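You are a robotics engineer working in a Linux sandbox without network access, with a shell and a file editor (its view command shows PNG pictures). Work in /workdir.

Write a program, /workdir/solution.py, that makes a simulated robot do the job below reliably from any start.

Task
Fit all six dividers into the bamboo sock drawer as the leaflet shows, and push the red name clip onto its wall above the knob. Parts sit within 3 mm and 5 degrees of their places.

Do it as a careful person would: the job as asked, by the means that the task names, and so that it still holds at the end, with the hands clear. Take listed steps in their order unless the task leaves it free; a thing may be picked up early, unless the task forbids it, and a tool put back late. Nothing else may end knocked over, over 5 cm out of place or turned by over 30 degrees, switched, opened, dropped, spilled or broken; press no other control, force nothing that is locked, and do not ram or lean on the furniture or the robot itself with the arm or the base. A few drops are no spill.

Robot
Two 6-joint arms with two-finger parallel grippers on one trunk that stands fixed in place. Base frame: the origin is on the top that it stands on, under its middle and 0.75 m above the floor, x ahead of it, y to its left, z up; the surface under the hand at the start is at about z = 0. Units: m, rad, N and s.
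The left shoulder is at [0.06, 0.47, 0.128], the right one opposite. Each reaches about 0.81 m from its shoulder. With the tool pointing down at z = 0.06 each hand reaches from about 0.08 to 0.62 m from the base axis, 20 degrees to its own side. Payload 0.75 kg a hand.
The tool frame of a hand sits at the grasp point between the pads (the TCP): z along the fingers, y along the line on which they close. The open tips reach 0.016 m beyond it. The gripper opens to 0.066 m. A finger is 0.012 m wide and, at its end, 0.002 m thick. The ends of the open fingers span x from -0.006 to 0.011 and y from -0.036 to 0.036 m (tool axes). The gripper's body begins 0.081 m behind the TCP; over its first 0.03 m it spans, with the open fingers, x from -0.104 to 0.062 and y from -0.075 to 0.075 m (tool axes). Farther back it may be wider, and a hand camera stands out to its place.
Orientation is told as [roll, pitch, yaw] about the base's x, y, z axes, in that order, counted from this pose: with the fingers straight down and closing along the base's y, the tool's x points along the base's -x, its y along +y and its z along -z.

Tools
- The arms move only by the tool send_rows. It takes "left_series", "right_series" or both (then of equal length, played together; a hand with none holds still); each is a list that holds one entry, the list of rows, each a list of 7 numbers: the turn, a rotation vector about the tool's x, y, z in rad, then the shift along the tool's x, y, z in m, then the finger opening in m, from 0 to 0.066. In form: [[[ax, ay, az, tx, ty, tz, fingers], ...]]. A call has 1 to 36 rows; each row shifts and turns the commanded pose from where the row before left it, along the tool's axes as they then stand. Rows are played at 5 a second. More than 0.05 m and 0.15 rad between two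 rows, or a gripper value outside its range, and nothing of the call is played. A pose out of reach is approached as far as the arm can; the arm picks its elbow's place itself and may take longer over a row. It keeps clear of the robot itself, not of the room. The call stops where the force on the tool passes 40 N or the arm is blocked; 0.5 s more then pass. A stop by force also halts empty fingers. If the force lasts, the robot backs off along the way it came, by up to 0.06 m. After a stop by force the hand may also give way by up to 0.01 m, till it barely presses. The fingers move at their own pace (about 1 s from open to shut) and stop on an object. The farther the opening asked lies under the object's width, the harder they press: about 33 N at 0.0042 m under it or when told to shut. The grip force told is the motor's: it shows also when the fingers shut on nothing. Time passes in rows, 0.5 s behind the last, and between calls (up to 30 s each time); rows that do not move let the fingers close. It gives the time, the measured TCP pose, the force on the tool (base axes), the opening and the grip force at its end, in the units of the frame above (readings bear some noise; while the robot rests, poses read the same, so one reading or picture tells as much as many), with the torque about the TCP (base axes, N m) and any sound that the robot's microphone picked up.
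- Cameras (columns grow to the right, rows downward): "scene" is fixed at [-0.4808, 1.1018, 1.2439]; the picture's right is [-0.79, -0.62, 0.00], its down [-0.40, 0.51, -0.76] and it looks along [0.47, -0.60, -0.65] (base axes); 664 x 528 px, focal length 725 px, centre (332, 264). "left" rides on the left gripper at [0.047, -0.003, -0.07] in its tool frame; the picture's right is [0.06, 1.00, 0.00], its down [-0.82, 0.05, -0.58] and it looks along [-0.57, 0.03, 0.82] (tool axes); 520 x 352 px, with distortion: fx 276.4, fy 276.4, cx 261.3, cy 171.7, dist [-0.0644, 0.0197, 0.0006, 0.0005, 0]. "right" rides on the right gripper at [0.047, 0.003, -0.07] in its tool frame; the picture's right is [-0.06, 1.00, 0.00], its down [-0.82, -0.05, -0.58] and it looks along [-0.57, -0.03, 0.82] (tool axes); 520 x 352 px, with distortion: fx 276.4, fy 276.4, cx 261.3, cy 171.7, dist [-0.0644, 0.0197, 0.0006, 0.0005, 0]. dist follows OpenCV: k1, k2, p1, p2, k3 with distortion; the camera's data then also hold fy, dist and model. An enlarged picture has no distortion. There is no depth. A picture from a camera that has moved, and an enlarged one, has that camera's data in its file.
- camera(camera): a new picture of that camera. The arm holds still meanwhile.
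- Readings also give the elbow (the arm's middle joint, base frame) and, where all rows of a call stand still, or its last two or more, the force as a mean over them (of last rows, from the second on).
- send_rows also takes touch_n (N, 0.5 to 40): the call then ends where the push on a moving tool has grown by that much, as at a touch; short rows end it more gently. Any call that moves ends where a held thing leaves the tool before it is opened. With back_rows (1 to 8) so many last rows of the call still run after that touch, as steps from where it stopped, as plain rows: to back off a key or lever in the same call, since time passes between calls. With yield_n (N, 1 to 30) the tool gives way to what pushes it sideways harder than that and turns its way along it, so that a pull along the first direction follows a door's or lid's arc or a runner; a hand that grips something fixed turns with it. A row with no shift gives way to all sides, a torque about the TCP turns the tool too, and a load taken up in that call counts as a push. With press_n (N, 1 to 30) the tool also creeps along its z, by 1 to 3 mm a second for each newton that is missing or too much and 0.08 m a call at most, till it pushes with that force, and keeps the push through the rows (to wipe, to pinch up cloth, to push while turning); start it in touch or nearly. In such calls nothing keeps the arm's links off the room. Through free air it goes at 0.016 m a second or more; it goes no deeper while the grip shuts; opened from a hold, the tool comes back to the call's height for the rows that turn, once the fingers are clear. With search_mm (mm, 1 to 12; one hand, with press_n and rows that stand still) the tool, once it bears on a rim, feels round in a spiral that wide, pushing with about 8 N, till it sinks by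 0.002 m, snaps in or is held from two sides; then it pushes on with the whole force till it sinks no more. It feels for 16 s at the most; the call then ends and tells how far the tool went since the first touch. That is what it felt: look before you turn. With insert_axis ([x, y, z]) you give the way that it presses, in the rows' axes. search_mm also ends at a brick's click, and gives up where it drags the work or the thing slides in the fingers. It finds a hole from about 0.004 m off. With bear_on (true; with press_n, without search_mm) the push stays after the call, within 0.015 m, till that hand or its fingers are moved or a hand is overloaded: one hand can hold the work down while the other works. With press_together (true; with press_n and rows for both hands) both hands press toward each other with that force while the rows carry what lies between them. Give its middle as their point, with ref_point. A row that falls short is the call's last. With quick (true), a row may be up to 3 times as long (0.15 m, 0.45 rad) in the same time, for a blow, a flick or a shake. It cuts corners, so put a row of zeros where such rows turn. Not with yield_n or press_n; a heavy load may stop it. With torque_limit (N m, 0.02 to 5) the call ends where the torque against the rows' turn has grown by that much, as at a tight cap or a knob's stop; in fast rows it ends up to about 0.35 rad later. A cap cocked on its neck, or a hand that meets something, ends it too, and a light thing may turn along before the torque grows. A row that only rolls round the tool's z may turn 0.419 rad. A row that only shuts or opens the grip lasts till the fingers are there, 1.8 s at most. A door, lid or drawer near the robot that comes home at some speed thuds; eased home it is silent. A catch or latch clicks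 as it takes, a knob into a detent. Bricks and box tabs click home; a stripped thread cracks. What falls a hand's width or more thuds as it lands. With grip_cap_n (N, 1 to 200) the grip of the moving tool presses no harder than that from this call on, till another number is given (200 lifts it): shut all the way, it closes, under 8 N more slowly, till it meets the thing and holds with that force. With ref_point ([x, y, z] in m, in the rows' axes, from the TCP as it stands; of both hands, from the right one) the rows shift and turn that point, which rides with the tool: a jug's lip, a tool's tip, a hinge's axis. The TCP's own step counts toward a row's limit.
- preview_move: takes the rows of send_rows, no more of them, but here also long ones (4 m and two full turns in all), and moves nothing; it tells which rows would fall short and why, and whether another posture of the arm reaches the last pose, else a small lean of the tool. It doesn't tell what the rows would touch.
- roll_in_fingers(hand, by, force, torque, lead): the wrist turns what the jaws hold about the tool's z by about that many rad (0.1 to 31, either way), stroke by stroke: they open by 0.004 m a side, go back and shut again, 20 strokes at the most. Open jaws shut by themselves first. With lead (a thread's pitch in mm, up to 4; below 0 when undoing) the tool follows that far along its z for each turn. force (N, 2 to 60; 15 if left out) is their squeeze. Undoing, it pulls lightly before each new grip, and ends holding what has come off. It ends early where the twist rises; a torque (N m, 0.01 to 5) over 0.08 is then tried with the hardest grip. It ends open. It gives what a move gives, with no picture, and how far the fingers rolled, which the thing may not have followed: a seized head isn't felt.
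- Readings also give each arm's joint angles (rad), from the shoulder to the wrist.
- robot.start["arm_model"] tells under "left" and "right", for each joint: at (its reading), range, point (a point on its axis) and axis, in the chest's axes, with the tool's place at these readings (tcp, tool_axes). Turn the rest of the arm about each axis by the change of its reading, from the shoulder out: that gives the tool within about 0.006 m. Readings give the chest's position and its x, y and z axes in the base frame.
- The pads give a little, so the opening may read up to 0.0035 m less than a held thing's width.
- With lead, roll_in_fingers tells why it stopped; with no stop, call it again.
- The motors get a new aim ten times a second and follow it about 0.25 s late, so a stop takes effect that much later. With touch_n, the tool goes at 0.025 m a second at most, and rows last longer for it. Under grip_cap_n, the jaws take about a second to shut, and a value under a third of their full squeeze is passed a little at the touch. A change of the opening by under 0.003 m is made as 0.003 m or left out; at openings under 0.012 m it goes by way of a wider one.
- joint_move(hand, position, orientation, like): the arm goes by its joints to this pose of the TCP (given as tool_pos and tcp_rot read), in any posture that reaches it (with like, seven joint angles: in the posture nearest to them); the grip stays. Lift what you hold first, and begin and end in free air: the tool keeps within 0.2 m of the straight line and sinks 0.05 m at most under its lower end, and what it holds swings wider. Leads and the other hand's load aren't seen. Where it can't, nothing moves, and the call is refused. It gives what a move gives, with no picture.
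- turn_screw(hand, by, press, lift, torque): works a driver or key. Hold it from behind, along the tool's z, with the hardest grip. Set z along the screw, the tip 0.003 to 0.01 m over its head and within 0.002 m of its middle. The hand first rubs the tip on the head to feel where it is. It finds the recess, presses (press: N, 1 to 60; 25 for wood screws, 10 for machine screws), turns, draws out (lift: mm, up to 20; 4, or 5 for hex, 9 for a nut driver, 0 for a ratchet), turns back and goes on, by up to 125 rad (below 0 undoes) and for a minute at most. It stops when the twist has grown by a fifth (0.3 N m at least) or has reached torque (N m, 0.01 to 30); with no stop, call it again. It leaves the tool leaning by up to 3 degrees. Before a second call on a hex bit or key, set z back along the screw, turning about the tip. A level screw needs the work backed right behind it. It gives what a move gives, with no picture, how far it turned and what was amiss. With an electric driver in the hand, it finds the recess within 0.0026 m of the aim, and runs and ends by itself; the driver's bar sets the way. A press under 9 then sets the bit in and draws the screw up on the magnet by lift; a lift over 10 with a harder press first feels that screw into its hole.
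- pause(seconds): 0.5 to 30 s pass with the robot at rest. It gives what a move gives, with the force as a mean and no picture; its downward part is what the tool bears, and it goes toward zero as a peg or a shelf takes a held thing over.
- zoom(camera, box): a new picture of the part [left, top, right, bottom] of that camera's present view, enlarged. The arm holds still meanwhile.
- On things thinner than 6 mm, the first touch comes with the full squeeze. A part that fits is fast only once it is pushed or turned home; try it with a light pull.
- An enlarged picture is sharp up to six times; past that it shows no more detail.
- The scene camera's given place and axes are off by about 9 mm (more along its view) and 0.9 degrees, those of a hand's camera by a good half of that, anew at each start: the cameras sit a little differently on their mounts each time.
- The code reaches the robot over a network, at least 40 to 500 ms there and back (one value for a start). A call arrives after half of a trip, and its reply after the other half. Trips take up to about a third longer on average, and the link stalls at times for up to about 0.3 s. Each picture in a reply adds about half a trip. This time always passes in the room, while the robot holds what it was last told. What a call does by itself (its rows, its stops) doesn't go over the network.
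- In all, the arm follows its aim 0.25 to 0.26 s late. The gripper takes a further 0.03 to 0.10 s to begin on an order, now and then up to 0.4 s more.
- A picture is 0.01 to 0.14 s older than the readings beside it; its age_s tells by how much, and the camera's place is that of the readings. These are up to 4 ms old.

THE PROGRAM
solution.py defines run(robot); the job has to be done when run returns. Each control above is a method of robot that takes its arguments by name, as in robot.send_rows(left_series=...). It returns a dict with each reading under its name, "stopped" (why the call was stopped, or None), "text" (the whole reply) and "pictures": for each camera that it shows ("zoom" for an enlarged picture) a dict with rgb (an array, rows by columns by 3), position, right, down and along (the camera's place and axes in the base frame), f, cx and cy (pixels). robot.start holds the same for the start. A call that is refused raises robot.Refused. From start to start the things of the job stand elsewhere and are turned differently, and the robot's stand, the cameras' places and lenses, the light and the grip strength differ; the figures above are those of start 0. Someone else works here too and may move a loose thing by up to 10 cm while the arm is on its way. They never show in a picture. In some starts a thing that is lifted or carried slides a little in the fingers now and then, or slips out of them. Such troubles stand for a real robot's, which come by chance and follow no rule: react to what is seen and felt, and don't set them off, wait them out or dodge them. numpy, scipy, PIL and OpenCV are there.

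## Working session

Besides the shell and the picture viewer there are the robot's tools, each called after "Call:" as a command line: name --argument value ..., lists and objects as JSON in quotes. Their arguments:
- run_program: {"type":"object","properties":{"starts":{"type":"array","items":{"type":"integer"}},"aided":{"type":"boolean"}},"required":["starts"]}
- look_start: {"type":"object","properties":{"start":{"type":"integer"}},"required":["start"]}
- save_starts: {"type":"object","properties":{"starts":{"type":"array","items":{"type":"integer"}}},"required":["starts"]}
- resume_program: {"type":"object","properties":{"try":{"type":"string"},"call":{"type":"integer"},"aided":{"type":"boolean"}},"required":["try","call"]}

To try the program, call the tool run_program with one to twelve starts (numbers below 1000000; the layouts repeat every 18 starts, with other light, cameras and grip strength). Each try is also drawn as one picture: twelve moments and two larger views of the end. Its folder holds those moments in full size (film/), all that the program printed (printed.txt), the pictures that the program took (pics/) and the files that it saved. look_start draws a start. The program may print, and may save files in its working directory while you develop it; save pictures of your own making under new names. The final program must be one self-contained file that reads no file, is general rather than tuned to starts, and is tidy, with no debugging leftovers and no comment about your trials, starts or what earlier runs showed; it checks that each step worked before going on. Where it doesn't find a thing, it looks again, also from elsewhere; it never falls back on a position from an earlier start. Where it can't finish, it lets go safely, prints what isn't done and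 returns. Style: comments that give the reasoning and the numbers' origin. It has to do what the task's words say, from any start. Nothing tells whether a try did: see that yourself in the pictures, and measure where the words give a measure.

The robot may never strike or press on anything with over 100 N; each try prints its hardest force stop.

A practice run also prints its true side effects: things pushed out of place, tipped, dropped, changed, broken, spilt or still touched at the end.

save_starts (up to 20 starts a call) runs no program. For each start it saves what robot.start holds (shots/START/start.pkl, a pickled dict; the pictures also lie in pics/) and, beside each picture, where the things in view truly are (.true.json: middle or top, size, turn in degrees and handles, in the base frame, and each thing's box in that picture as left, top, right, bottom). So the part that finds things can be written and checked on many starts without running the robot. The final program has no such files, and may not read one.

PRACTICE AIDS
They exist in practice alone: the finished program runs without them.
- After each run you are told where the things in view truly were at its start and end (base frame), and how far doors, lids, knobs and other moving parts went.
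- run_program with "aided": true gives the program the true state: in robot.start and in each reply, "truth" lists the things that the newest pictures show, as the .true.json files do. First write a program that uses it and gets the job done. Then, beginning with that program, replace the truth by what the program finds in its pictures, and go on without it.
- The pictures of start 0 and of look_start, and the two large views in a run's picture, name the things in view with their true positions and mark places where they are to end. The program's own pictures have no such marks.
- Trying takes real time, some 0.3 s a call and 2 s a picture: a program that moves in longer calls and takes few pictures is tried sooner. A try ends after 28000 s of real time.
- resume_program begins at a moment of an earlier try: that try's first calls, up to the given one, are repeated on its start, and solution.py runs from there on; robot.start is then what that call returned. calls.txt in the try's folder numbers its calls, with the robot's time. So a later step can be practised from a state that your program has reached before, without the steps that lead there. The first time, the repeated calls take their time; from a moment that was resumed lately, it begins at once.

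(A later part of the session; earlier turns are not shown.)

View /workdir/pics/m0.png

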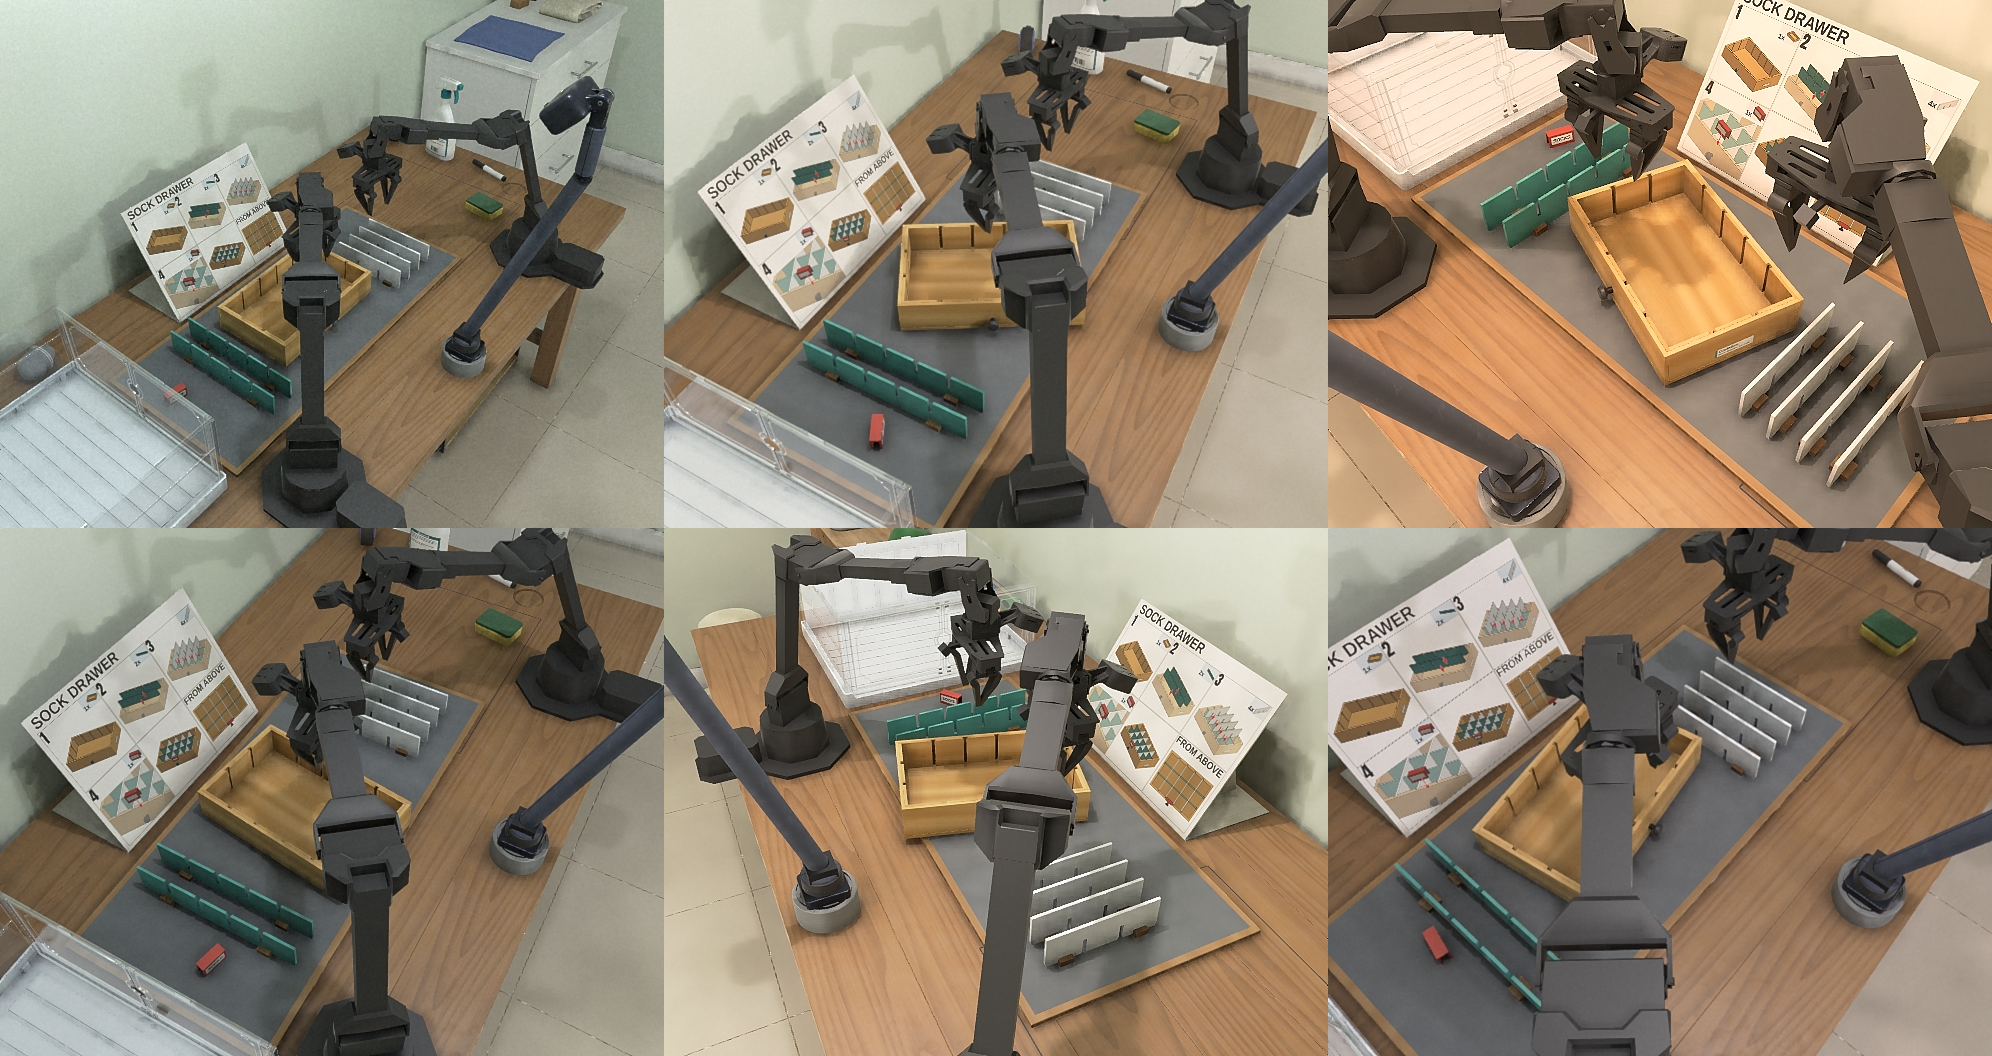

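View /workdir/pics/m1.png

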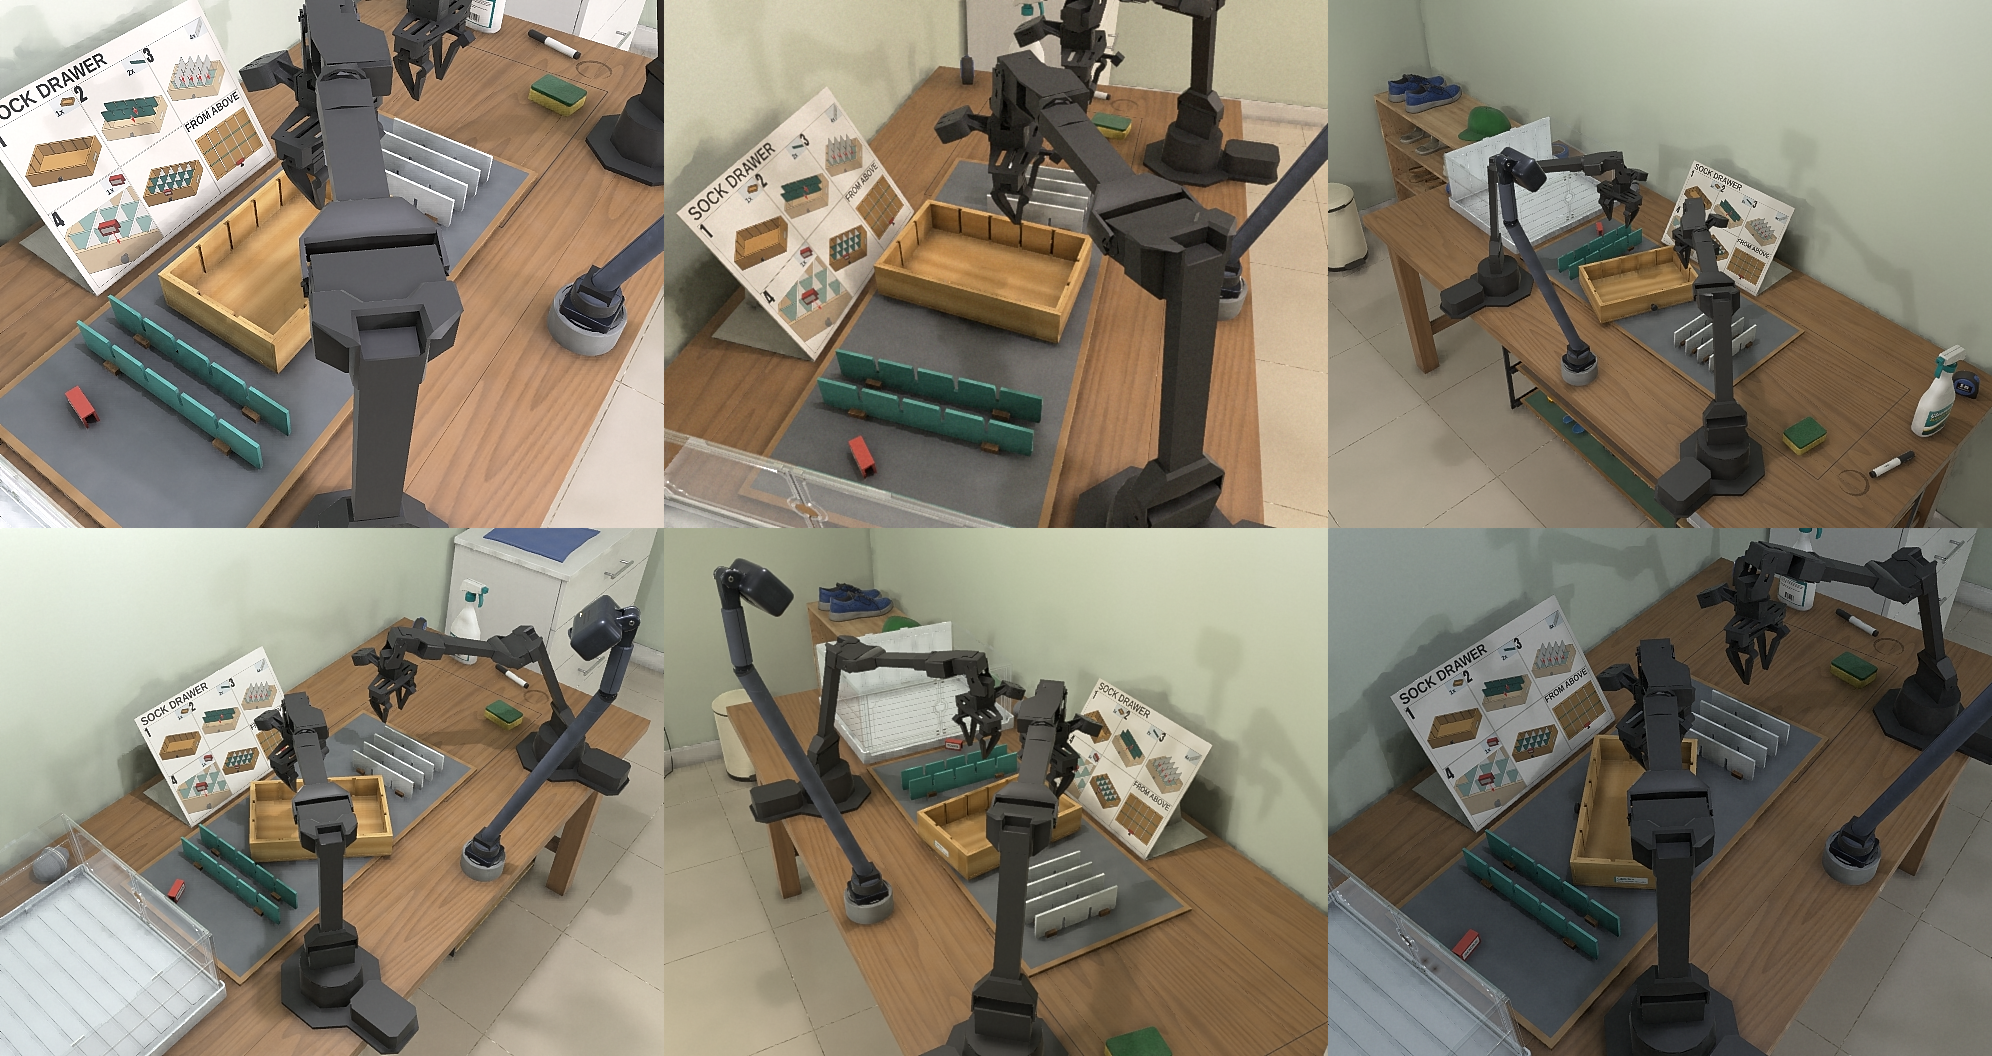

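View /workdir/pics/m2.png

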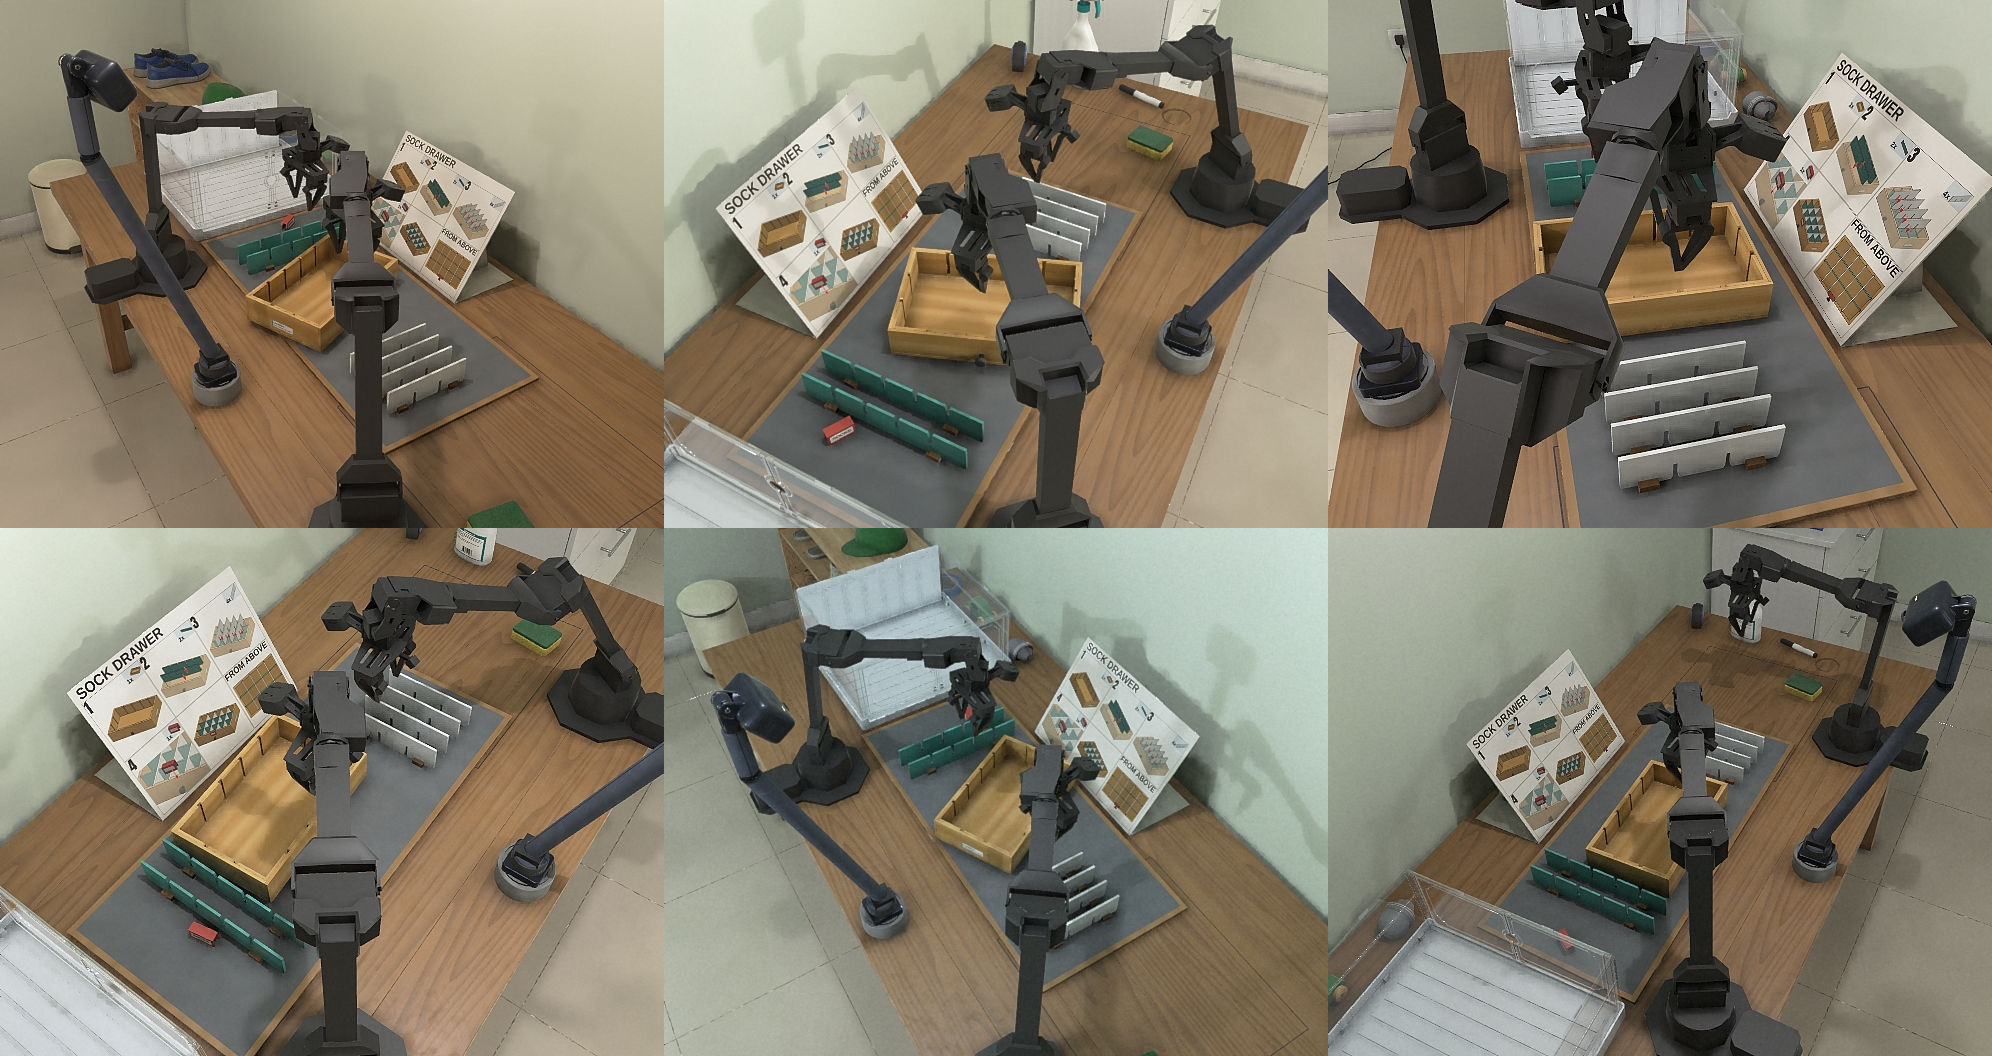

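```bash
cd /workdir; python3 -c "
import json,pickle
for i in range(18):
    s=pickle.load(open(f'shots/{i}/start.pkl','rb'))
    seen={}
    for c in ['scene','left','right']:
        for t in json.load(open(f'shots/{i}/pics/000_{c}.true.json'))['things']:
            seen[(t['name'],tuple(t.get('centre',[0])))]=t
    out=[]
    for t in seen.values():
        if 'divider' in t['name']:
            if t['centre'][0] not in (0.392,0.352) or t['yaw']!=0: out.append(str(t))
        elif 'board' in t['name']: 
            if t['centre']!=[0.392, 0.11, 0.01]: out.append(str(t))
        elif 'size' in t: out.append(f\"{t['name'][-7:]} {t['centre'][:2]} {t['yaw']} {t['tilt']}\")
        else: out.append(str(t))
    print(i,'; '.join(out), s['arm_model']['left']['point'][0], s['pictures']['left']['f'])
"
```

```text
0  drawer [0.397, 0.11] -90.0 0; me clip [0.433, 0.49] -99.0 0; leaflet [0.704, 0.11] -90.0 0 [0.06, 0.47, -0.048] 276.4
1  drawer [0.355, 0.091] -149.0 0; me clip [0.361, 0.453] 120.0 0; leaflet [0.709, 0.126] -91.0 0 [0.06, 0.47, -0.048] 276.4
2  drawer [0.364, 0.107] -110.0 0; me clip [0.468, 0.482] 160.0 0; leaflet [0.704, 0.11] -90.0 0; {'name': 'base tier left door', 'centre': [0.331, 0.587, 0.121], 'handles': [[0.424, 0.585, 0.121]], 'moves': 'turns', 'axis': [0.0, 0.0, -1.0], 'pivot': [0.227, 0.587, 0.04], 'now': 0.0, 'shut_open': [0.0, 150.0]} [0.06, 0.47, -0.048] 276.4
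3  drawer [0.371, 0.121] -7.0 0; me clip [0.356, 0.455] -102.0 0; leaflet [0.711, 0.136] -92.0 0; {'name': 'base tier front snap bead', 'centre': [0.38, 0.58, 0.217], 'moves': 'slides', 'axis': [0.0, 0.0, -1.0], 'now': 0.0, 'shut_open': [0.0, 0.004]} [0.06, 0.47, -0.048] 276.4
4  drawer [0.353, 0.159] 164.0 0; me clip [0.415, 0.49] -55.0 0; leaflet [0.714, 0.103] -90.0 0; {'name': 'base tier left door', 'centre': [0.331, 0.587, 0.121], 'handles': [[0.424, 0.585, 0.121]], 'moves': 'turns', 'axis': [0.0, 0.0, -1.0], 'pivot': [0.227, 0.587, 0.04], 'now': 0.0, 'shut_open': [0.0, 150.0]} [0.06, 0.47, -0.048] 276.4
5  drawer [0.413, 0.15] -81.0 0; me clip [0.426, 0.476] -13.0 0; {'name': 'grey work board', 'centre': [0.392, 0.16, 0.01], 'size': [0.88, 0.4, 0.02], 'yaw': -90.0, 'tilt': 0, 'foot_top_z': [0.0, 0.02], 'box': [65, -11, 508, 225]} [0.06, 0.47, -0.048] 276.4
6  drawer [0.397, 0.16] -90.0 0; me clip [0.472, 0.513] 166.0 0; {'name': 'grey work board', 'centre': [0.392, 0.16, 0.01], 'size': [0.88, 0.4, 0.02], 'yaw': -90.0, 'tilt': 0, 'foot_top_z': [0.0, 0.02], 'box': [53, -10, 476, 216]} [0.06, 0.47, -0.048] 276.4
7  drawer [0.395, 0.058] -5.0 0; me clip [0.451, 0.463] 138.0 0; leaflet [0.704, 0.11] -90.0 0 [0.06, 0.47, -0.048] 276.4
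8  drawer [0.355, 0.131] -22.0 0; me clip [0.484, 0.48] 57.0 0; {'name': 'base tier left door', 'centre': [0.331, 0.587, 0.121], 'handles': [[0.424, 0.585, 0.121]], 'moves': 'turns', 'axis': [0.0, 0.0, -1.0], 'pivot': [0.227, 0.587, 0.04], 'now': 0.0, 'shut_open': [0.0, 150.0]}; {'name': 'base tier door frame', 'centre': [0.44, 0.587, 0.096], 'handles': [[0.44, 0.587, 0.213]], 'moves': 'turns', 'axis': [1.0, 0.0, 0.0], 'pivot': [0.44, 0.587, 0.018], 'now': 90.0, 'shut_open': [0.0, 90.0]}; leaflet [0.709, 0.09] -89.0 0; {'name': 'base tier right door', 'centre': [0.549, 0.587, 0.121], 'handles': [[0.456, 0.585, 0.121]], 'moves': 'turns', 'axis': [0.0, 0.0, 1.0], 'pivot': [0.653, 0.587, 0.04], 'now': 0.0, 'shut_open': [0.0, 150.0]} [0.06, 0.47, -0.048] 276.4
9  drawer [0.371, 0.16] 45.0 0; me clip [0.466, 0.533] 114.0 0; {'name': 'grey work board', 'centre': [0.392, 0.16, 0.01], 'size': [0.88, 0.4, 0.02], 'yaw': -90.0, 'tilt': 0, 'foot_top_z': [0.0, 0.02], 'box': [52, -11, 471, 209]}; leaflet [0.704, 0.16] -90.0 0; {'name': 'base tier left door', 'centre': [0.331, 0.637, 0.121], 'handles': [[0.424, 0.635, 0.121]], 'moves': 'turns', 'axis': [0.0, 0.0, -1.0], 'pivot': [0.227, 0.637, 0.04], 'now': 0.0, 'shut_open': [0.0, 150.0]}; {'name': 'base tier door frame', 'centre': [0.44, 0.637, 0.096], 'handles': [[0.44, 0.637, 0.213]], 'moves': 'turns', 'axis': [1.0, 0.0, 0.0], 'pivot': [0.44, 0.637, 0.018], 'now': 90.0, 'shut_open': [0.0, 90.0]} [0.06, 0.47, -0.048] 276.4
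10  drawer [0.364, 0.105] -173.0 0; me clip [0.453, 0.53] 135.0 0; leaflet [0.707, 0.063] -90.0 0 [0.06, 0.47, -0.048] 276.4
11  drawer [0.38, 0.164] 123.0 0; me clip [0.421, 0.559] -82.0 0; {'name': 'grey work board', 'centre': [0.392, 0.16, 0.01], 'size': [0.88, 0.4, 0.02], 'yaw': -90.0, 'tilt': 0, 'foot_top_z': [0.0, 0.02], 'box': [19, -10, 530, 267]}; leaflet [0.704, 0.16] -90.0 0 [0.06, 0.47, -0.048] 276.4
12  drawer [0.339, 0.147] -156.0 0; me clip [0.437, 0.495] 36.0 0; {'name': 'base tier left door', 'centre': [0.323, 0.577, 0.121], 'handles': [[0.416, 0.575, 0.121]], 'moves': 'turns', 'axis': [0.0, 0.0, -1.0], 'pivot': [0.219, 0.578, 0.04], 'now': 0.0, 'shut_open': [0.0, 150.0]}; {'name': 'base tier door frame', 'centre': [0.432, 0.577, 0.096], 'handles': [[0.432, 0.577, 0.213]], 'moves': 'turns', 'axis': [1.0, 0.0, 0.0], 'pivot': [0.432, 0.577, 0.018], 'now': 90.0, 'shut_open': [0.0, 90.0]}; leaflet [0.705, 0.182] -90.0 0; {'name': 'base tier right door', 'centre': [0.541, 0.576, 0.121], 'handles': [[0.448, 0.575, 0.121]], 'moves': 'turns', 'axis': [0.0, 0.0, 1.0], 'pivot': [0.645, 0.576, 0.04], 'now': 0.0, 'shut_open': [0.0, 150.0]} [0.06, 0.47, -0.048] 276.4
13  drawer [0.344, 0.109] -160.0 0; me clip [0.45, 0.432] 61.0 0; {'name': 'base tier left door', 'centre': [0.315, 0.587, 0.121], 'handles': [[0.408, 0.585, 0.121]], 'moves': 'turns', 'axis': [0.0, 0.0, -1.0], 'pivot': [0.211, 0.587, 0.04], 'now': 0.0, 'shut_open': [0.0, 150.0]}; leaflet [0.713, 0.074] -89.0 0; {'name': 'base tier door frame', 'centre': [0.424, 0.588, 0.096], 'handles': [[0.424, 0.587, 0.213]], 'moves': 'turns', 'axis': [1.0, 0.0, 0.0], 'pivot': [0.424, 0.587, 0.018], 'now': 90.0, 'shut_open': [0.0, 90.0]} [0.06, 0.47, -0.048] 276.4
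14  drawer [0.36, 0.142] 178.0 0; me clip [0.359, 0.528] -18.0 0; {'name': 'grey work board', 'centre': [0.392, 0.16, 0.01], 'size': [0.88, 0.4, 0.02], 'yaw': -90.0, 'tilt': 0, 'foot_top_z': [0.0, 0.02], 'box': [23, -13, 363, 209]}; leaflet [0.704, 0.16] -90.0 0 [0.06, 0.47, -0.048] 276.4
15  drawer [0.438, 0.147] -86.0 0; me clip [0.386, 0.419] -170.0 0; leaflet [0.71, 0.073] -91.0 0; {'name': 'base tier left door', 'centre': [0.331, 0.587, 0.121], 'handles': [[0.424, 0.585, 0.121]], 'moves': 'turns', 'axis': [0.0, 0.0, -1.0], 'pivot': [0.227, 0.587, 0.04], 'now': 0.0, 'shut_open': [0.0, 150.0]}; {'name': 'base tier front snap bead', 'centre': [0.44, 0.589, 0.217], 'moves': 'slides', 'axis': [0.0, 0.0, -1.0], 'now': 0.0, 'shut_open': [0.0, 0.004]} [0.06, 0.47, -0.048] 276.4
16  drawer [0.389, 0.127] -152.0 0; me clip [0.474, 0.449] -113.0 0; {'name': 'base tier left door', 'centre': [0.342, 0.579, 0.121], 'handles': [[0.435, 0.578, 0.121]], 'moves': 'turns', 'axis': [0.0, 0.0, -1.0], 'pivot': [0.238, 0.578, 0.04], 'now': 0.0, 'shut_open': [0.0, 150.0]}; leaflet [0.704, 0.11] -90.0 0; {'name': 'base tier door frame', 'centre': [0.451, 0.58, 0.096], 'handles': [[0.451, 0.58, 0.213]], 'moves': 'turns', 'axis': [1.0, 0.01, 0.0], 'pivot': [0.451, 0.58, 0.018], 'now': 90.0, 'shut_open': [0.0, 90.0]}; {'name': 'base tier right door', 'centre': [0.56, 0.58, 0.121], 'handles': [[0.467, 0.578, 0.121]], 'moves': 'turns', 'axis': [0.0, 0.0, 1.0], 'pivot': [0.664, 0.581, 0.04], 'now': 0.0, 'shut_open': [0.0, 150.0]} [0.06, 0.47, -0.048] 276.4
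17  drawer [0.35, 0.084] -88.0 0; me clip [0.387, 0.45] 150.0 0; {'name': 'grey work board', 'centre': [0.392, 0.06, 0.01], 'size': [0.88, 0.4, 0.02], 'yaw': -90.0, 'tilt': 0, 'foot_top_z': [0.0, 0.02], 'box': [330, -14, 531, 175]}; {'name': 'sponge', 'centre': [0.26, -0.62, 0.016], 'corners': [[0.309, -0.598, 0.003], [0.221, -0.583, 0.003], [0.211, -0.642, 0.017], [0.299, -0.657, 0.029]], 'top_z': 0.032};  bottle [0.53, -0.815] -10.0 0; ker pen [0.35, -0.82] -15.0 0 [0.06, 0.47, -0.048] 276.4
```

Call:
look_start --start 2

```text
time: 0.0
left_tool_pos: [0.3146, 0.1635, 0.2437]
left_tcp_rot: [0.009, 0.009, -0.002]
left_contact_force: [0.3, -0.5, 0.0]
left_wrist_torque: [-0.04, -0.01, 0.0]
left_grip_width: 0.0661
left_grip_force: 0.1
left_joint angles: [0.876, 0.145, 0.0, 1.337, 0.002, 1.674, 0.874]
left_elbow: [0.1249, 0.3912, 0.4161]
right_tool_pos: [0.3279, -0.135, 0.2763]
right_tcp_rot: [-0.009, 0.007, 0.002]
right_contact_force: [0.8, -0.2, -0.1]
right_wrist_torque: [0.02, -0.01, 0.01]
right_grip_width: 0.0661
right_grip_force: 0.0
right_joint angles: [0.897, 0.284, 0.0, 1.028, 0.0, 1.841, 0.894]
right_elbow: [0.1481, -0.3599, 0.3991]
chest position: [0.0, 0.0001, 0.1279]
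chest axes: [[1.0, -0.0002, 0.0], [0.0002, 1.0, 0.0], [0.0, 0.0, 1.0]]
pictures: runs/002_start2/pics/000_scene.png, runs/002_start2/pics/000_right.png, runs/002_start2/pics/000_left.png
```

```bash
cd /workdir; cat > solution.py <<'EOF'
import numpy as np, os, pickle, sys
from scipy.spatial.transform import Rotation as Rot
def run(robot):
    print(os.getcwd(), os.listdir('.'), sys.path)
    print([m for m in dir(robot) if not m.startswith('_')])
    print(robot.start.get('truth'))
    r=robot.joint_move(hand='right', position=[0.25,-0.42,0.25], orientation=[0,0,0])
    print(r['text'])
    r=robot.joint_move(hand='left', position=[0.40,0.11,0.30], orientation=[0,-0.35,0])
    print(r['text'])
    r=robot.camera(camera='left'); print(r['text'], r.keys())
    for box in ([60,40,460,310],[100,60,260,170],[180,60,340,170],[260,60,420,170],[100,160,260,270],[180,160,340,270],[260,160,420,270]):
        r=robot.zoom(camera='left', box=box)
        print(r['text'], {k:(v if k!='rgb' else v.shape) for k,v in r['pictures']['zoom'].items()})
    r=robot.joint_move(hand='left', position=[0.2,0.33,0.3], orientation=[0,0,0])
    r=robot.camera(camera='scene')
    for box in ([230,150,490,390],[200,105,270,165],[140,110,320,260],[400,290,620,500],[250,260,330,330],[300,155,410,245],[400,380,510,470]):
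        r=robot.zoom(camera='scene', box=box)
        print(r['text'], {k:(v if k!='rgb' else v.shape) for k,v in r['pictures']['zoom'].items()})
    r=robot.send_rows(left_series=[[[0,0,0,0,0,0.01,0.03]]*3])
    print(r['text'], r.keys(), r['pictures'].keys())
    print(r['truth'])
EOF
```

```text
(no output)
```

Call:
run_program --starts '[2]' --aided true

```text
start 2: the program ran to its end; ended at 13 s after 20 calls; force stops 0; side effects: none; picture: runs/003_start2/film.png
truly, at the start (base frame, m): bamboo sock drawer middle [0.364, 0.107, 0.045], turned -110.0 degrees; long divider middle [0.392, 0.39, 0.038], turned 0.0 degrees; long divider middle [0.392, 0.335, 0.038], turned 0.0 degrees; short divider middle [0.352, -0.115, 0.038], turned 0.0 degrees; short divider middle [0.352, -0.16, 0.038], turned 0.0 degrees; short divider middle [0.352, -0.205, 0.038], turned 0.0 degrees; short divider middle [0.352, -0.25, 0.038], turned 0.0 degrees; red name clip middle [0.468, 0.482, 0.022], turned 160.0 degrees; grey work board middle [0.392, 0.11, 0.01], turned -90.0 degrees; sock drawer leaflet middle [0.704, 0.11, 0.133], turned -90.0 degrees; base tier left door middle [0.331, 0.587, 0.121], turned to 0.0 degrees (shut 0.0, open 150.0)
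truly, at the end (base frame, m): bamboo sock drawer middle [0.364, 0.107, 0.045], turned -110.0 degrees; long divider middle [0.392, 0.39, 0.038], turned 0.0 degrees; long divider middle [0.392, 0.335, 0.038], turned 0.0 degrees; short divider middle [0.352, -0.115, 0.038], turned 0.0 degrees; short divider middle [0.352, -0.16, 0.038], turned 0.0 degrees; short divider middle [0.352, -0.205, 0.038], turned 0.0 degrees; short divider middle [0.352, -0.25, 0.038], turned 0.0 degrees; red name clip middle [0.468, 0.482, 0.022], turned 160.0 degrees; sponge middle [0.26, -0.57, 0.016]; base tier left door middle [0.331, 0.587, 0.121], turned to 0.0 degrees (shut 0.0, open 150.0); grey work board middle [0.392, 0.11, 0.01], turned -90.0 degrees; base tier door frame middle [0.44, 0.587, 0.096], turned to 90.0 degrees (shut 0.0, open 90.0); marker pen middle [0.35, -0.77, 0.009], turned -15.0 degrees
truly, parts that move: base tier left door turns from 0 (shut) to 150 (open) degrees: 0 at the start, 0 to 0 on the way, 0 at the end; base tier door frame turns from 0 (shut) to 90 (open) degrees: 90 at the start, 90 to 90 on the way, 90 at the end
ip_width: 0.0661
right_grip_force: 0.0
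right_joint angles: [0.257, -0.52, 0.0, 2.0, -0.002, 1.682, 0.257]
right_elbow: [-0.0341, -0.495, 0.418]
left joints allow a turn about the tool's z of: [3.84, -2.269]
chest position: [0.0, 0.0001, 0.1279]
chest axes: [[1.0, 0.0, 0.0], [0.0, 1.0, 0.0], [0.0, 0.0, 1.0]] dict_keys(['stopped', 'text', 'time', 'left_tool_pos', 'left_tcp_rot', 'left_contact_force', 'left_wrist_torque', 'left_grip_width', 'left_grip_force', 'left_joint angles', 'left_elbow', 'right_tool_pos', 'right_tcp_rot', 'right_contact_force', 'right_wrist_torque', 'right_grip_width', 'right_grip_force', 'right_joint angles', 'right_elbow', "left joints allow a turn about the tool's z of", 'chest position', 'chest axes', 'truth', 'pictures']) dict_keys([])
[{'name': 'bamboo sock drawer', 'centre': [0.364, 0.107, 0.045], 'size': [0.33, 0.23, 0.072], 'yaw': -110.0, 'tilt': 0, 'foot_top_z': [0.009, 0.081]}, {'name': 'long divider', 'centre': [0.392, 0.39, 0.038], 'size': [0.315, 0.005, 0.058], 'yaw': 0.0, 'tilt': 0, 'foot_top_z': [0.009, 0.067]}, {'name': 'long divider', 'centre': [0.392, 0.335, 0.038], 'size': [0.315, 0.005, 0.058], 'yaw': 0.0, 'tilt': 0, 'foot_top_z': [0.009, 0.067]}, {'name': 'short divider', 'centre': [0.352, -0.115, 0.038], 'size': [0.195, 0.005, 0.058], 'yaw': 0.0, 'tilt': 0, 'foot_top_z': [0.009, 0.067]}, {'name': 'short divider', 'centre': [0.352, -0.16, 0.038], 'size': [0.195, 0.005, 0.058], 'yaw': 0.0, 'tilt': 0, 'foot_top_z': [0.009, 0.067]}, {'name': 'short divider', 'centre': [0.352, -0.205, 0.038], 'size': [0.195, 0.005, 0.058], 'yaw': 0.0, 'tilt': 0, 'foot_top_z': [0.009, 0.067]}, {'name': 'short divider', 'centre': [0.352, -0.25, 0.038], 'size': [0.195, 0.005, 0.058], 'yaw': 0.0, 'tilt': 0, 'foot_top_z': [0.009, 0.067]}, {'name': 'red name clip', 'centre': [0.468, 0.482, 0.022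], 'size': [0.048, 0.018, 0.026], 'yaw': 160.0, 'tilt': 0, 'foot_top_z': [0.009, 0.035]}, {'name': 'base tier left door', 'centre': [0.331, 0.587, 0.121], 'handles': [[0.424, 0.585, 0.121]], 'moves': 'turns', 'axis': [0.0, 0.0, -1.0], 'pivot': [0.227, 0.587, 0.04], 'now': 0.0, 'shut_open': [0.0, 150.0]}, {'name': 'grey work board', 'centre': [0.392, 0.11, 0.01], 'size': [0.88, 0.4, 0.02], 'yaw': -90.0, 'tilt': 0, 'foot_top_z': [0.0, 0.02]}, {'name': 'base tier door frame', 'centre': [0.44, 0.587, 0.096], 'handles': [[0.44, 0.587, 0.213]], 'moves': 'turns', 'axis': [1.0, 0.0, 0.0], 'pivot': [0.44, 0.587, 0.018], 'now': 90.0, 'shut_open': [0.0, 90.0]}]
```

```bash
cd /workdir/runs/003_start2; ls . pics film; head -c 5000 printed.txt; grep -n "age_s" printed.txt | head -3 | cut -c1-600; cat calls.txt | head -30
```

```text
.:
calls.txt
film
film.png
pics
printed.txt
solution.py

film:
00_0s.png
01_0s.png
02_5s.png
03_5s.png
04_5s.png
05_5s.png
06_9s.png
07_9s.png
08_9s.png
09_9s.png
10_13s.png
11_13s.png

pics:
000_left.json
000_left.png
000_right.json
000_right.png
000_scene.json
000_scene.png
003_left.json
003_left.png
004_zoom.json
004_zoom.png
005_zoom.json
005_zoom.png
006_zoom.json
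006_zoom.png
007_zoom.json
007_zoom.png
009_zoom.json
009_zoom.png
010_zoom.json
010_zoom.png
011_zoom.json
011_zoom.png
013_scene.json
013_scene.png
014_zoom.json
014_zoom.png
015_zoom.json
015_zoom.png
016_zoom.json
016_zoom.png
017_zoom.json
017_zoom.png
018_zoom.json
018_zoom.png
019_zoom.json
019_zoom.png
020_zoom.json
020_zoom.png
['Refused', 'start']
[{'name': 'bamboo sock drawer', 'centre': [0.364, 0.107, 0.045], 'size': [0.33, 0.23, 0.072], 'yaw': -110.0, 'tilt': 0, 'foot_top_z': [0.009, 0.081]}, {'name': 'long divider', 'centre': [0.392, 0.39, 0.038], 'size': [0.315, 0.005, 0.058], 'yaw': 0.0, 'tilt': 0, 'foot_top_z': [0.009, 0.067]}, {'name': 'long divider', 'centre': [0.392, 0.335, 0.038], 'size': [0.315, 0.005, 0.058], 'yaw': 0.0, 'tilt': 0, 'foot_top_z': [0.009, 0.067]}, {'name': 'short divider', 'centre': [0.352, -0.115, 0.038], 'size': [0.195, 0.005, 0.058], 'yaw': 0.0, 'tilt': 0, 'foot_top_z': [0.009, 0.067]}, {'name': 'short divider', 'centre': [0.352, -0.16, 0.038], 'size': [0.195, 0.005, 0.058], 'yaw': 0.0, 'tilt': 0, 'foot_top_z': [0.009, 0.067]}, {'name': 'short divider', 'centre': [0.352, -0.205, 0.038], 'size': [0.195, 0.005, 0.058], 'yaw': 0.0, 'tilt': 0, 'foot_top_z': [0.009, 0.067]}, {'name': 'short divider', 'centre': [0.352, -0.25, 0.038], 'size': [0.195, 0.005, 0.058], 'yaw': 0.0, 'tilt': 0, 'foot_top_z': [0.009, 0.067]}, {'name': 'red name clip', 'centre': [0.468, 0.482, 0.022], 'size': [0.048, 0.018, 0.026], 'yaw': 160.0, 'tilt': 0, 'foot_top_z': [0.009, 0.035]}, {'name': 'grey work board', 'centre': [0.392, 0.11, 0.01], 'size': [0.88, 0.4, 0.02], 'yaw': -90.0, 'tilt': 0, 'foot_top_z': [0.0, 0.02]}, {'name': 'sock drawer leaflet', 'centre': [0.704, 0.11, 0.133], 'size': [0.42, 0.193, 0.265], 'yaw': -90.0, 'tilt': 0, 'foot_top_z': [0.0, 0.265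]}, {'name': 'base tier left door', 'centre': [0.331, 0.587, 0.121], 'handles': [[0.424, 0.585, 0.121]], 'moves': 'turns', 'axis': [0.0, 0.0, -1.0], 'pivot': [0.227, 0.587, 0.04], 'now': 0.0, 'shut_open': [0.0, 150.0]}]
time: 1.9
left_tool_pos: [0.3146, 0.1635, 0.2438]
left_tcp_rot: [0.009, 0.009, -0.002]
left_contact_force: [-1.2, 1.7, -0.4]
left_wrist_torque: [-0.08, -0.03, -0.01]
left_grip_width: 0.0661
left_grip_force: 0.0
left_joint angles: [0.876, 0.145, 0.0, 1.337, 0.002, 1.674, 0.874]
left_elbow: [0.1249, 0.3912, 0.4161]
right_tool_pos: [0.2522, -0.4185, 0.2469]
right_tcp_rot: [-0.007, 0.017, -0.002]
right_contact_force: [2.3, 1.1, 3.4]
right_wrist_torque: [-0.06, 0.09, -0.03]
right_grip_width: 0.0661
right_grip_force: 0.1
right_joint angles: [0.264, -0.515, 0.0, 1.991, -0.002, 1.684, 0.264]
right_elbow: [-0.0321, -0.495, 0.419]
chest position: [0.0, 0.0001, 0.1279]
chest axes: [[1.0, -0.0001, 0.0], [0.0001, 1.0, 0.0], [0.0, 0.0, 1.0]]
time: 3.5
left_tool_pos: [0.3997, 0.1107, 0.2924]
left_tcp_rot: [0.012, -0.333, -0.002]
left_contact_force: [-3.3, 6.8, -4.9]
left_wrist_torque: [-0.12, -0.02, -0.03]
left_grip_width: 0.0661
left_grip_force: 0.0
left_joint angles: [0.922, 0.396, 0.0, 0.838, -0.272, 1.707, 0.855]
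left_elbow: [0.163, 0.334, 0.382]
right_tool_pos: [0.2514, -0.4197, 0.2462]
right_tcp_rot: [-0.007, 0.019, 0.0]
right_contact_force: [2.8, 0.7, 2.4]
right_wrist_torque: [-0.01, 0.04, 0.0]
right_grip_width: 0.0661
right_grip_force: 0.1
right_joint angles: [0.258, -0.517, 0.0, 1.995, -0.002, 1.684, 0.258]
right_elbow: [-0.0329, -0.495, 0.4179]
chest position: [0.0, 0.0001, 0.1279]
chest axes: [[1.0, 0.0, 0.0], [0.0, 1.0, 0.0], [0.0, 0.0, 1.0]]
taken dict_keys(['stopped', 'text', 'taken', 'truth', 'pictures'])
1.25 times; it has an f, cx and cy of its own {'position': array([0.3322, 0.1068, 0.3431]), 'right': array([-0.06  ,  0.9981, -0.0103]), 'down': array([0.5829, 0.0434, 0.8114]), 'along': array([ 0.8103,  0.0426, -0.5845]), 'f': 344.9, 'cx': 262.1, 'cy': 172.4, 'age_s': 0.048, 'rgb': (353, 520, 3)}
3.11 times; it has an f, cx and cy of its own {'position': array([0.3322, 0.1068, 0.3431]), 'right': array([-0.06  ,  0.9981, -0.0104]), 'down': array([0.5828, 0.0435, 0.8114]), 'along': array([ 0.8104,  0.0425, -0.5843]), 'f': 859.9, 'cx': 520.8, 'cy': 358.4, 'age_s': 0.016, 'rgb': (353, 520, 3)}
3.16 times; it has an f, cx and cy of its own {'position': array([0.3322, 0.1068, 0.3432]), 'right': array([-0.06  ,  0.9981, -0.0106]), 'down': array([0.5827, 0.0436, 0.8115]), 'along': array([ 0.8105,  0.0424, -0.5842]), 'f': 872.6, 'cx': 264.3, 'cy': 358.4, 'age_s': 0.048, 'rgb': (353, 520, 3)}
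3.12 times; it has an f, cx and cy of its own {'position': array([0.3322, 0.1067, 0.3432]), 'right': array([-0.06  ,  0.9981, -0.0107]), 'down': array([0.5826, 0.0437, 0.8116]), 'along': array([ 0.8105,  0.0423, -0.5841]), 'f': 861.2, 'cx': 7.5, 'cy': 358.4, 'age_s': 0.036, 'rgb': (353, 520, 3)}
3.13 times; it has an f, cx and cy of its own {'position': array([0.3322, 0.1067, 0.3433]), 'right': array([-0.0599,  0.9981, -043:1.25 times; it has an f, cx and cy of its own {'position': array([0.3322, 0.1068, 0.3431]), 'right': array([-0.06  ,  0.9981, -0.0103]), 'down': array([0.5829, 0.0434, 0.8114]), 'along': array([ 0.8103,  0.0426, -0.5845]), 'f': 344.9, 'cx': 262.1, 'cy': 172.4, 'age_s': 0.048, 'rgb': (353, 520, 3)}
44:3.11 times; it has an f, cx and cy of its own {'position': array([0.3322, 0.1068, 0.3431]), 'right': array([-0.06  ,  0.9981, -0.0104]), 'down': array([0.5828, 0.0435, 0.8114]), 'along': array([ 0.8104,  0.0425, -0.5843]), 'f': 859.9, 'cx': 520.8, 'cy': 358.4, 'age_s': 0.016, 'rgb': (353, 520, 3)}
45:3.16 times; it has an f, cx and cy of its own {'position': array([0.3322, 0.1068, 0.3432]), 'right': array([-0.06  ,  0.9981, -0.0106]), 'down': array([0.5827, 0.0436, 0.8115]), 'along': array([ 0.8105,  0.0424, -0.5842]), 'f': 872.6, 'cx': 264.3, 'cy': 358.4, 'age_s': 0.048, 'rgb': (353, 520, 3)}
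1 1.9 s joint_move
2 3.5 s joint_move
3 3.7 s camera
4 4.1 s zoom
5 4.5 s zoom
6 4.9 s zoom
7 5.3 s zoom
8 5.7 s zoom
9 6.1 s zoom
10 6.5 s zoom
11 8.6 s joint_move
12 8.9 s camera
13 9.3 s zoom
14 9.7 s zoom
15 10.1 s zoom
16 10.5 s zoom
17 10.8 s zoom
18 11.2 s zoom
19 11.6 s zoom
20 13.1 s send_rows
```

```bash
cd /workdir; mkdir -p dev; cat > dev/mont.py <<'EOF'
import sys
from PIL import Image
def mont(out, files, cols=3, rot=False, scale=1.0):
    ims=[Image.open(f).convert('RGB') if isinstance(f,str) else Image.fromarray(f) for f in files]
    if rot: ims=[i.rotate(180) for i in ims]
    if scale!=1: ims=[i.resize((int(i.width*scale),int(i.height*scale)),Image.LANCZOS) for i in ims]
    w=max(i.width for i in ims); h=max(i.height for i in ims)
    rows=(len(ims)+cols-1)//cols
    im=Image.new('RGB',(w*min(cols,len(ims)),h*rows))
    for j,i in enumerate(ims): im.paste(i,(w*(j%cols),h*(j//cols)))
    im.save(out)
if __name__=='__main__':
    a=sys.argv[1:]
    mont(a[0],a[4:],int(a[1]),int(a[2]),float(a[3]))
EOF
cd runs/003_start2/pics; python3 /workdir/dev/mont.py /workdir/pics/a.png 3 1 1 003_left.png 004_zoom.png 011_zoom.png 010_zoom.png 009_zoom.png 007_zoom.png 006_zoom.png 005_zoom.png;  python3 /workdir/dev/mont.py /workdir/pics/b.png 3 0 1 014_zoom.png 015_zoom.png 016_zoom.png 017_zoom.png 018_zoom.png 019_zoom.png
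```

```text
(no output)
```

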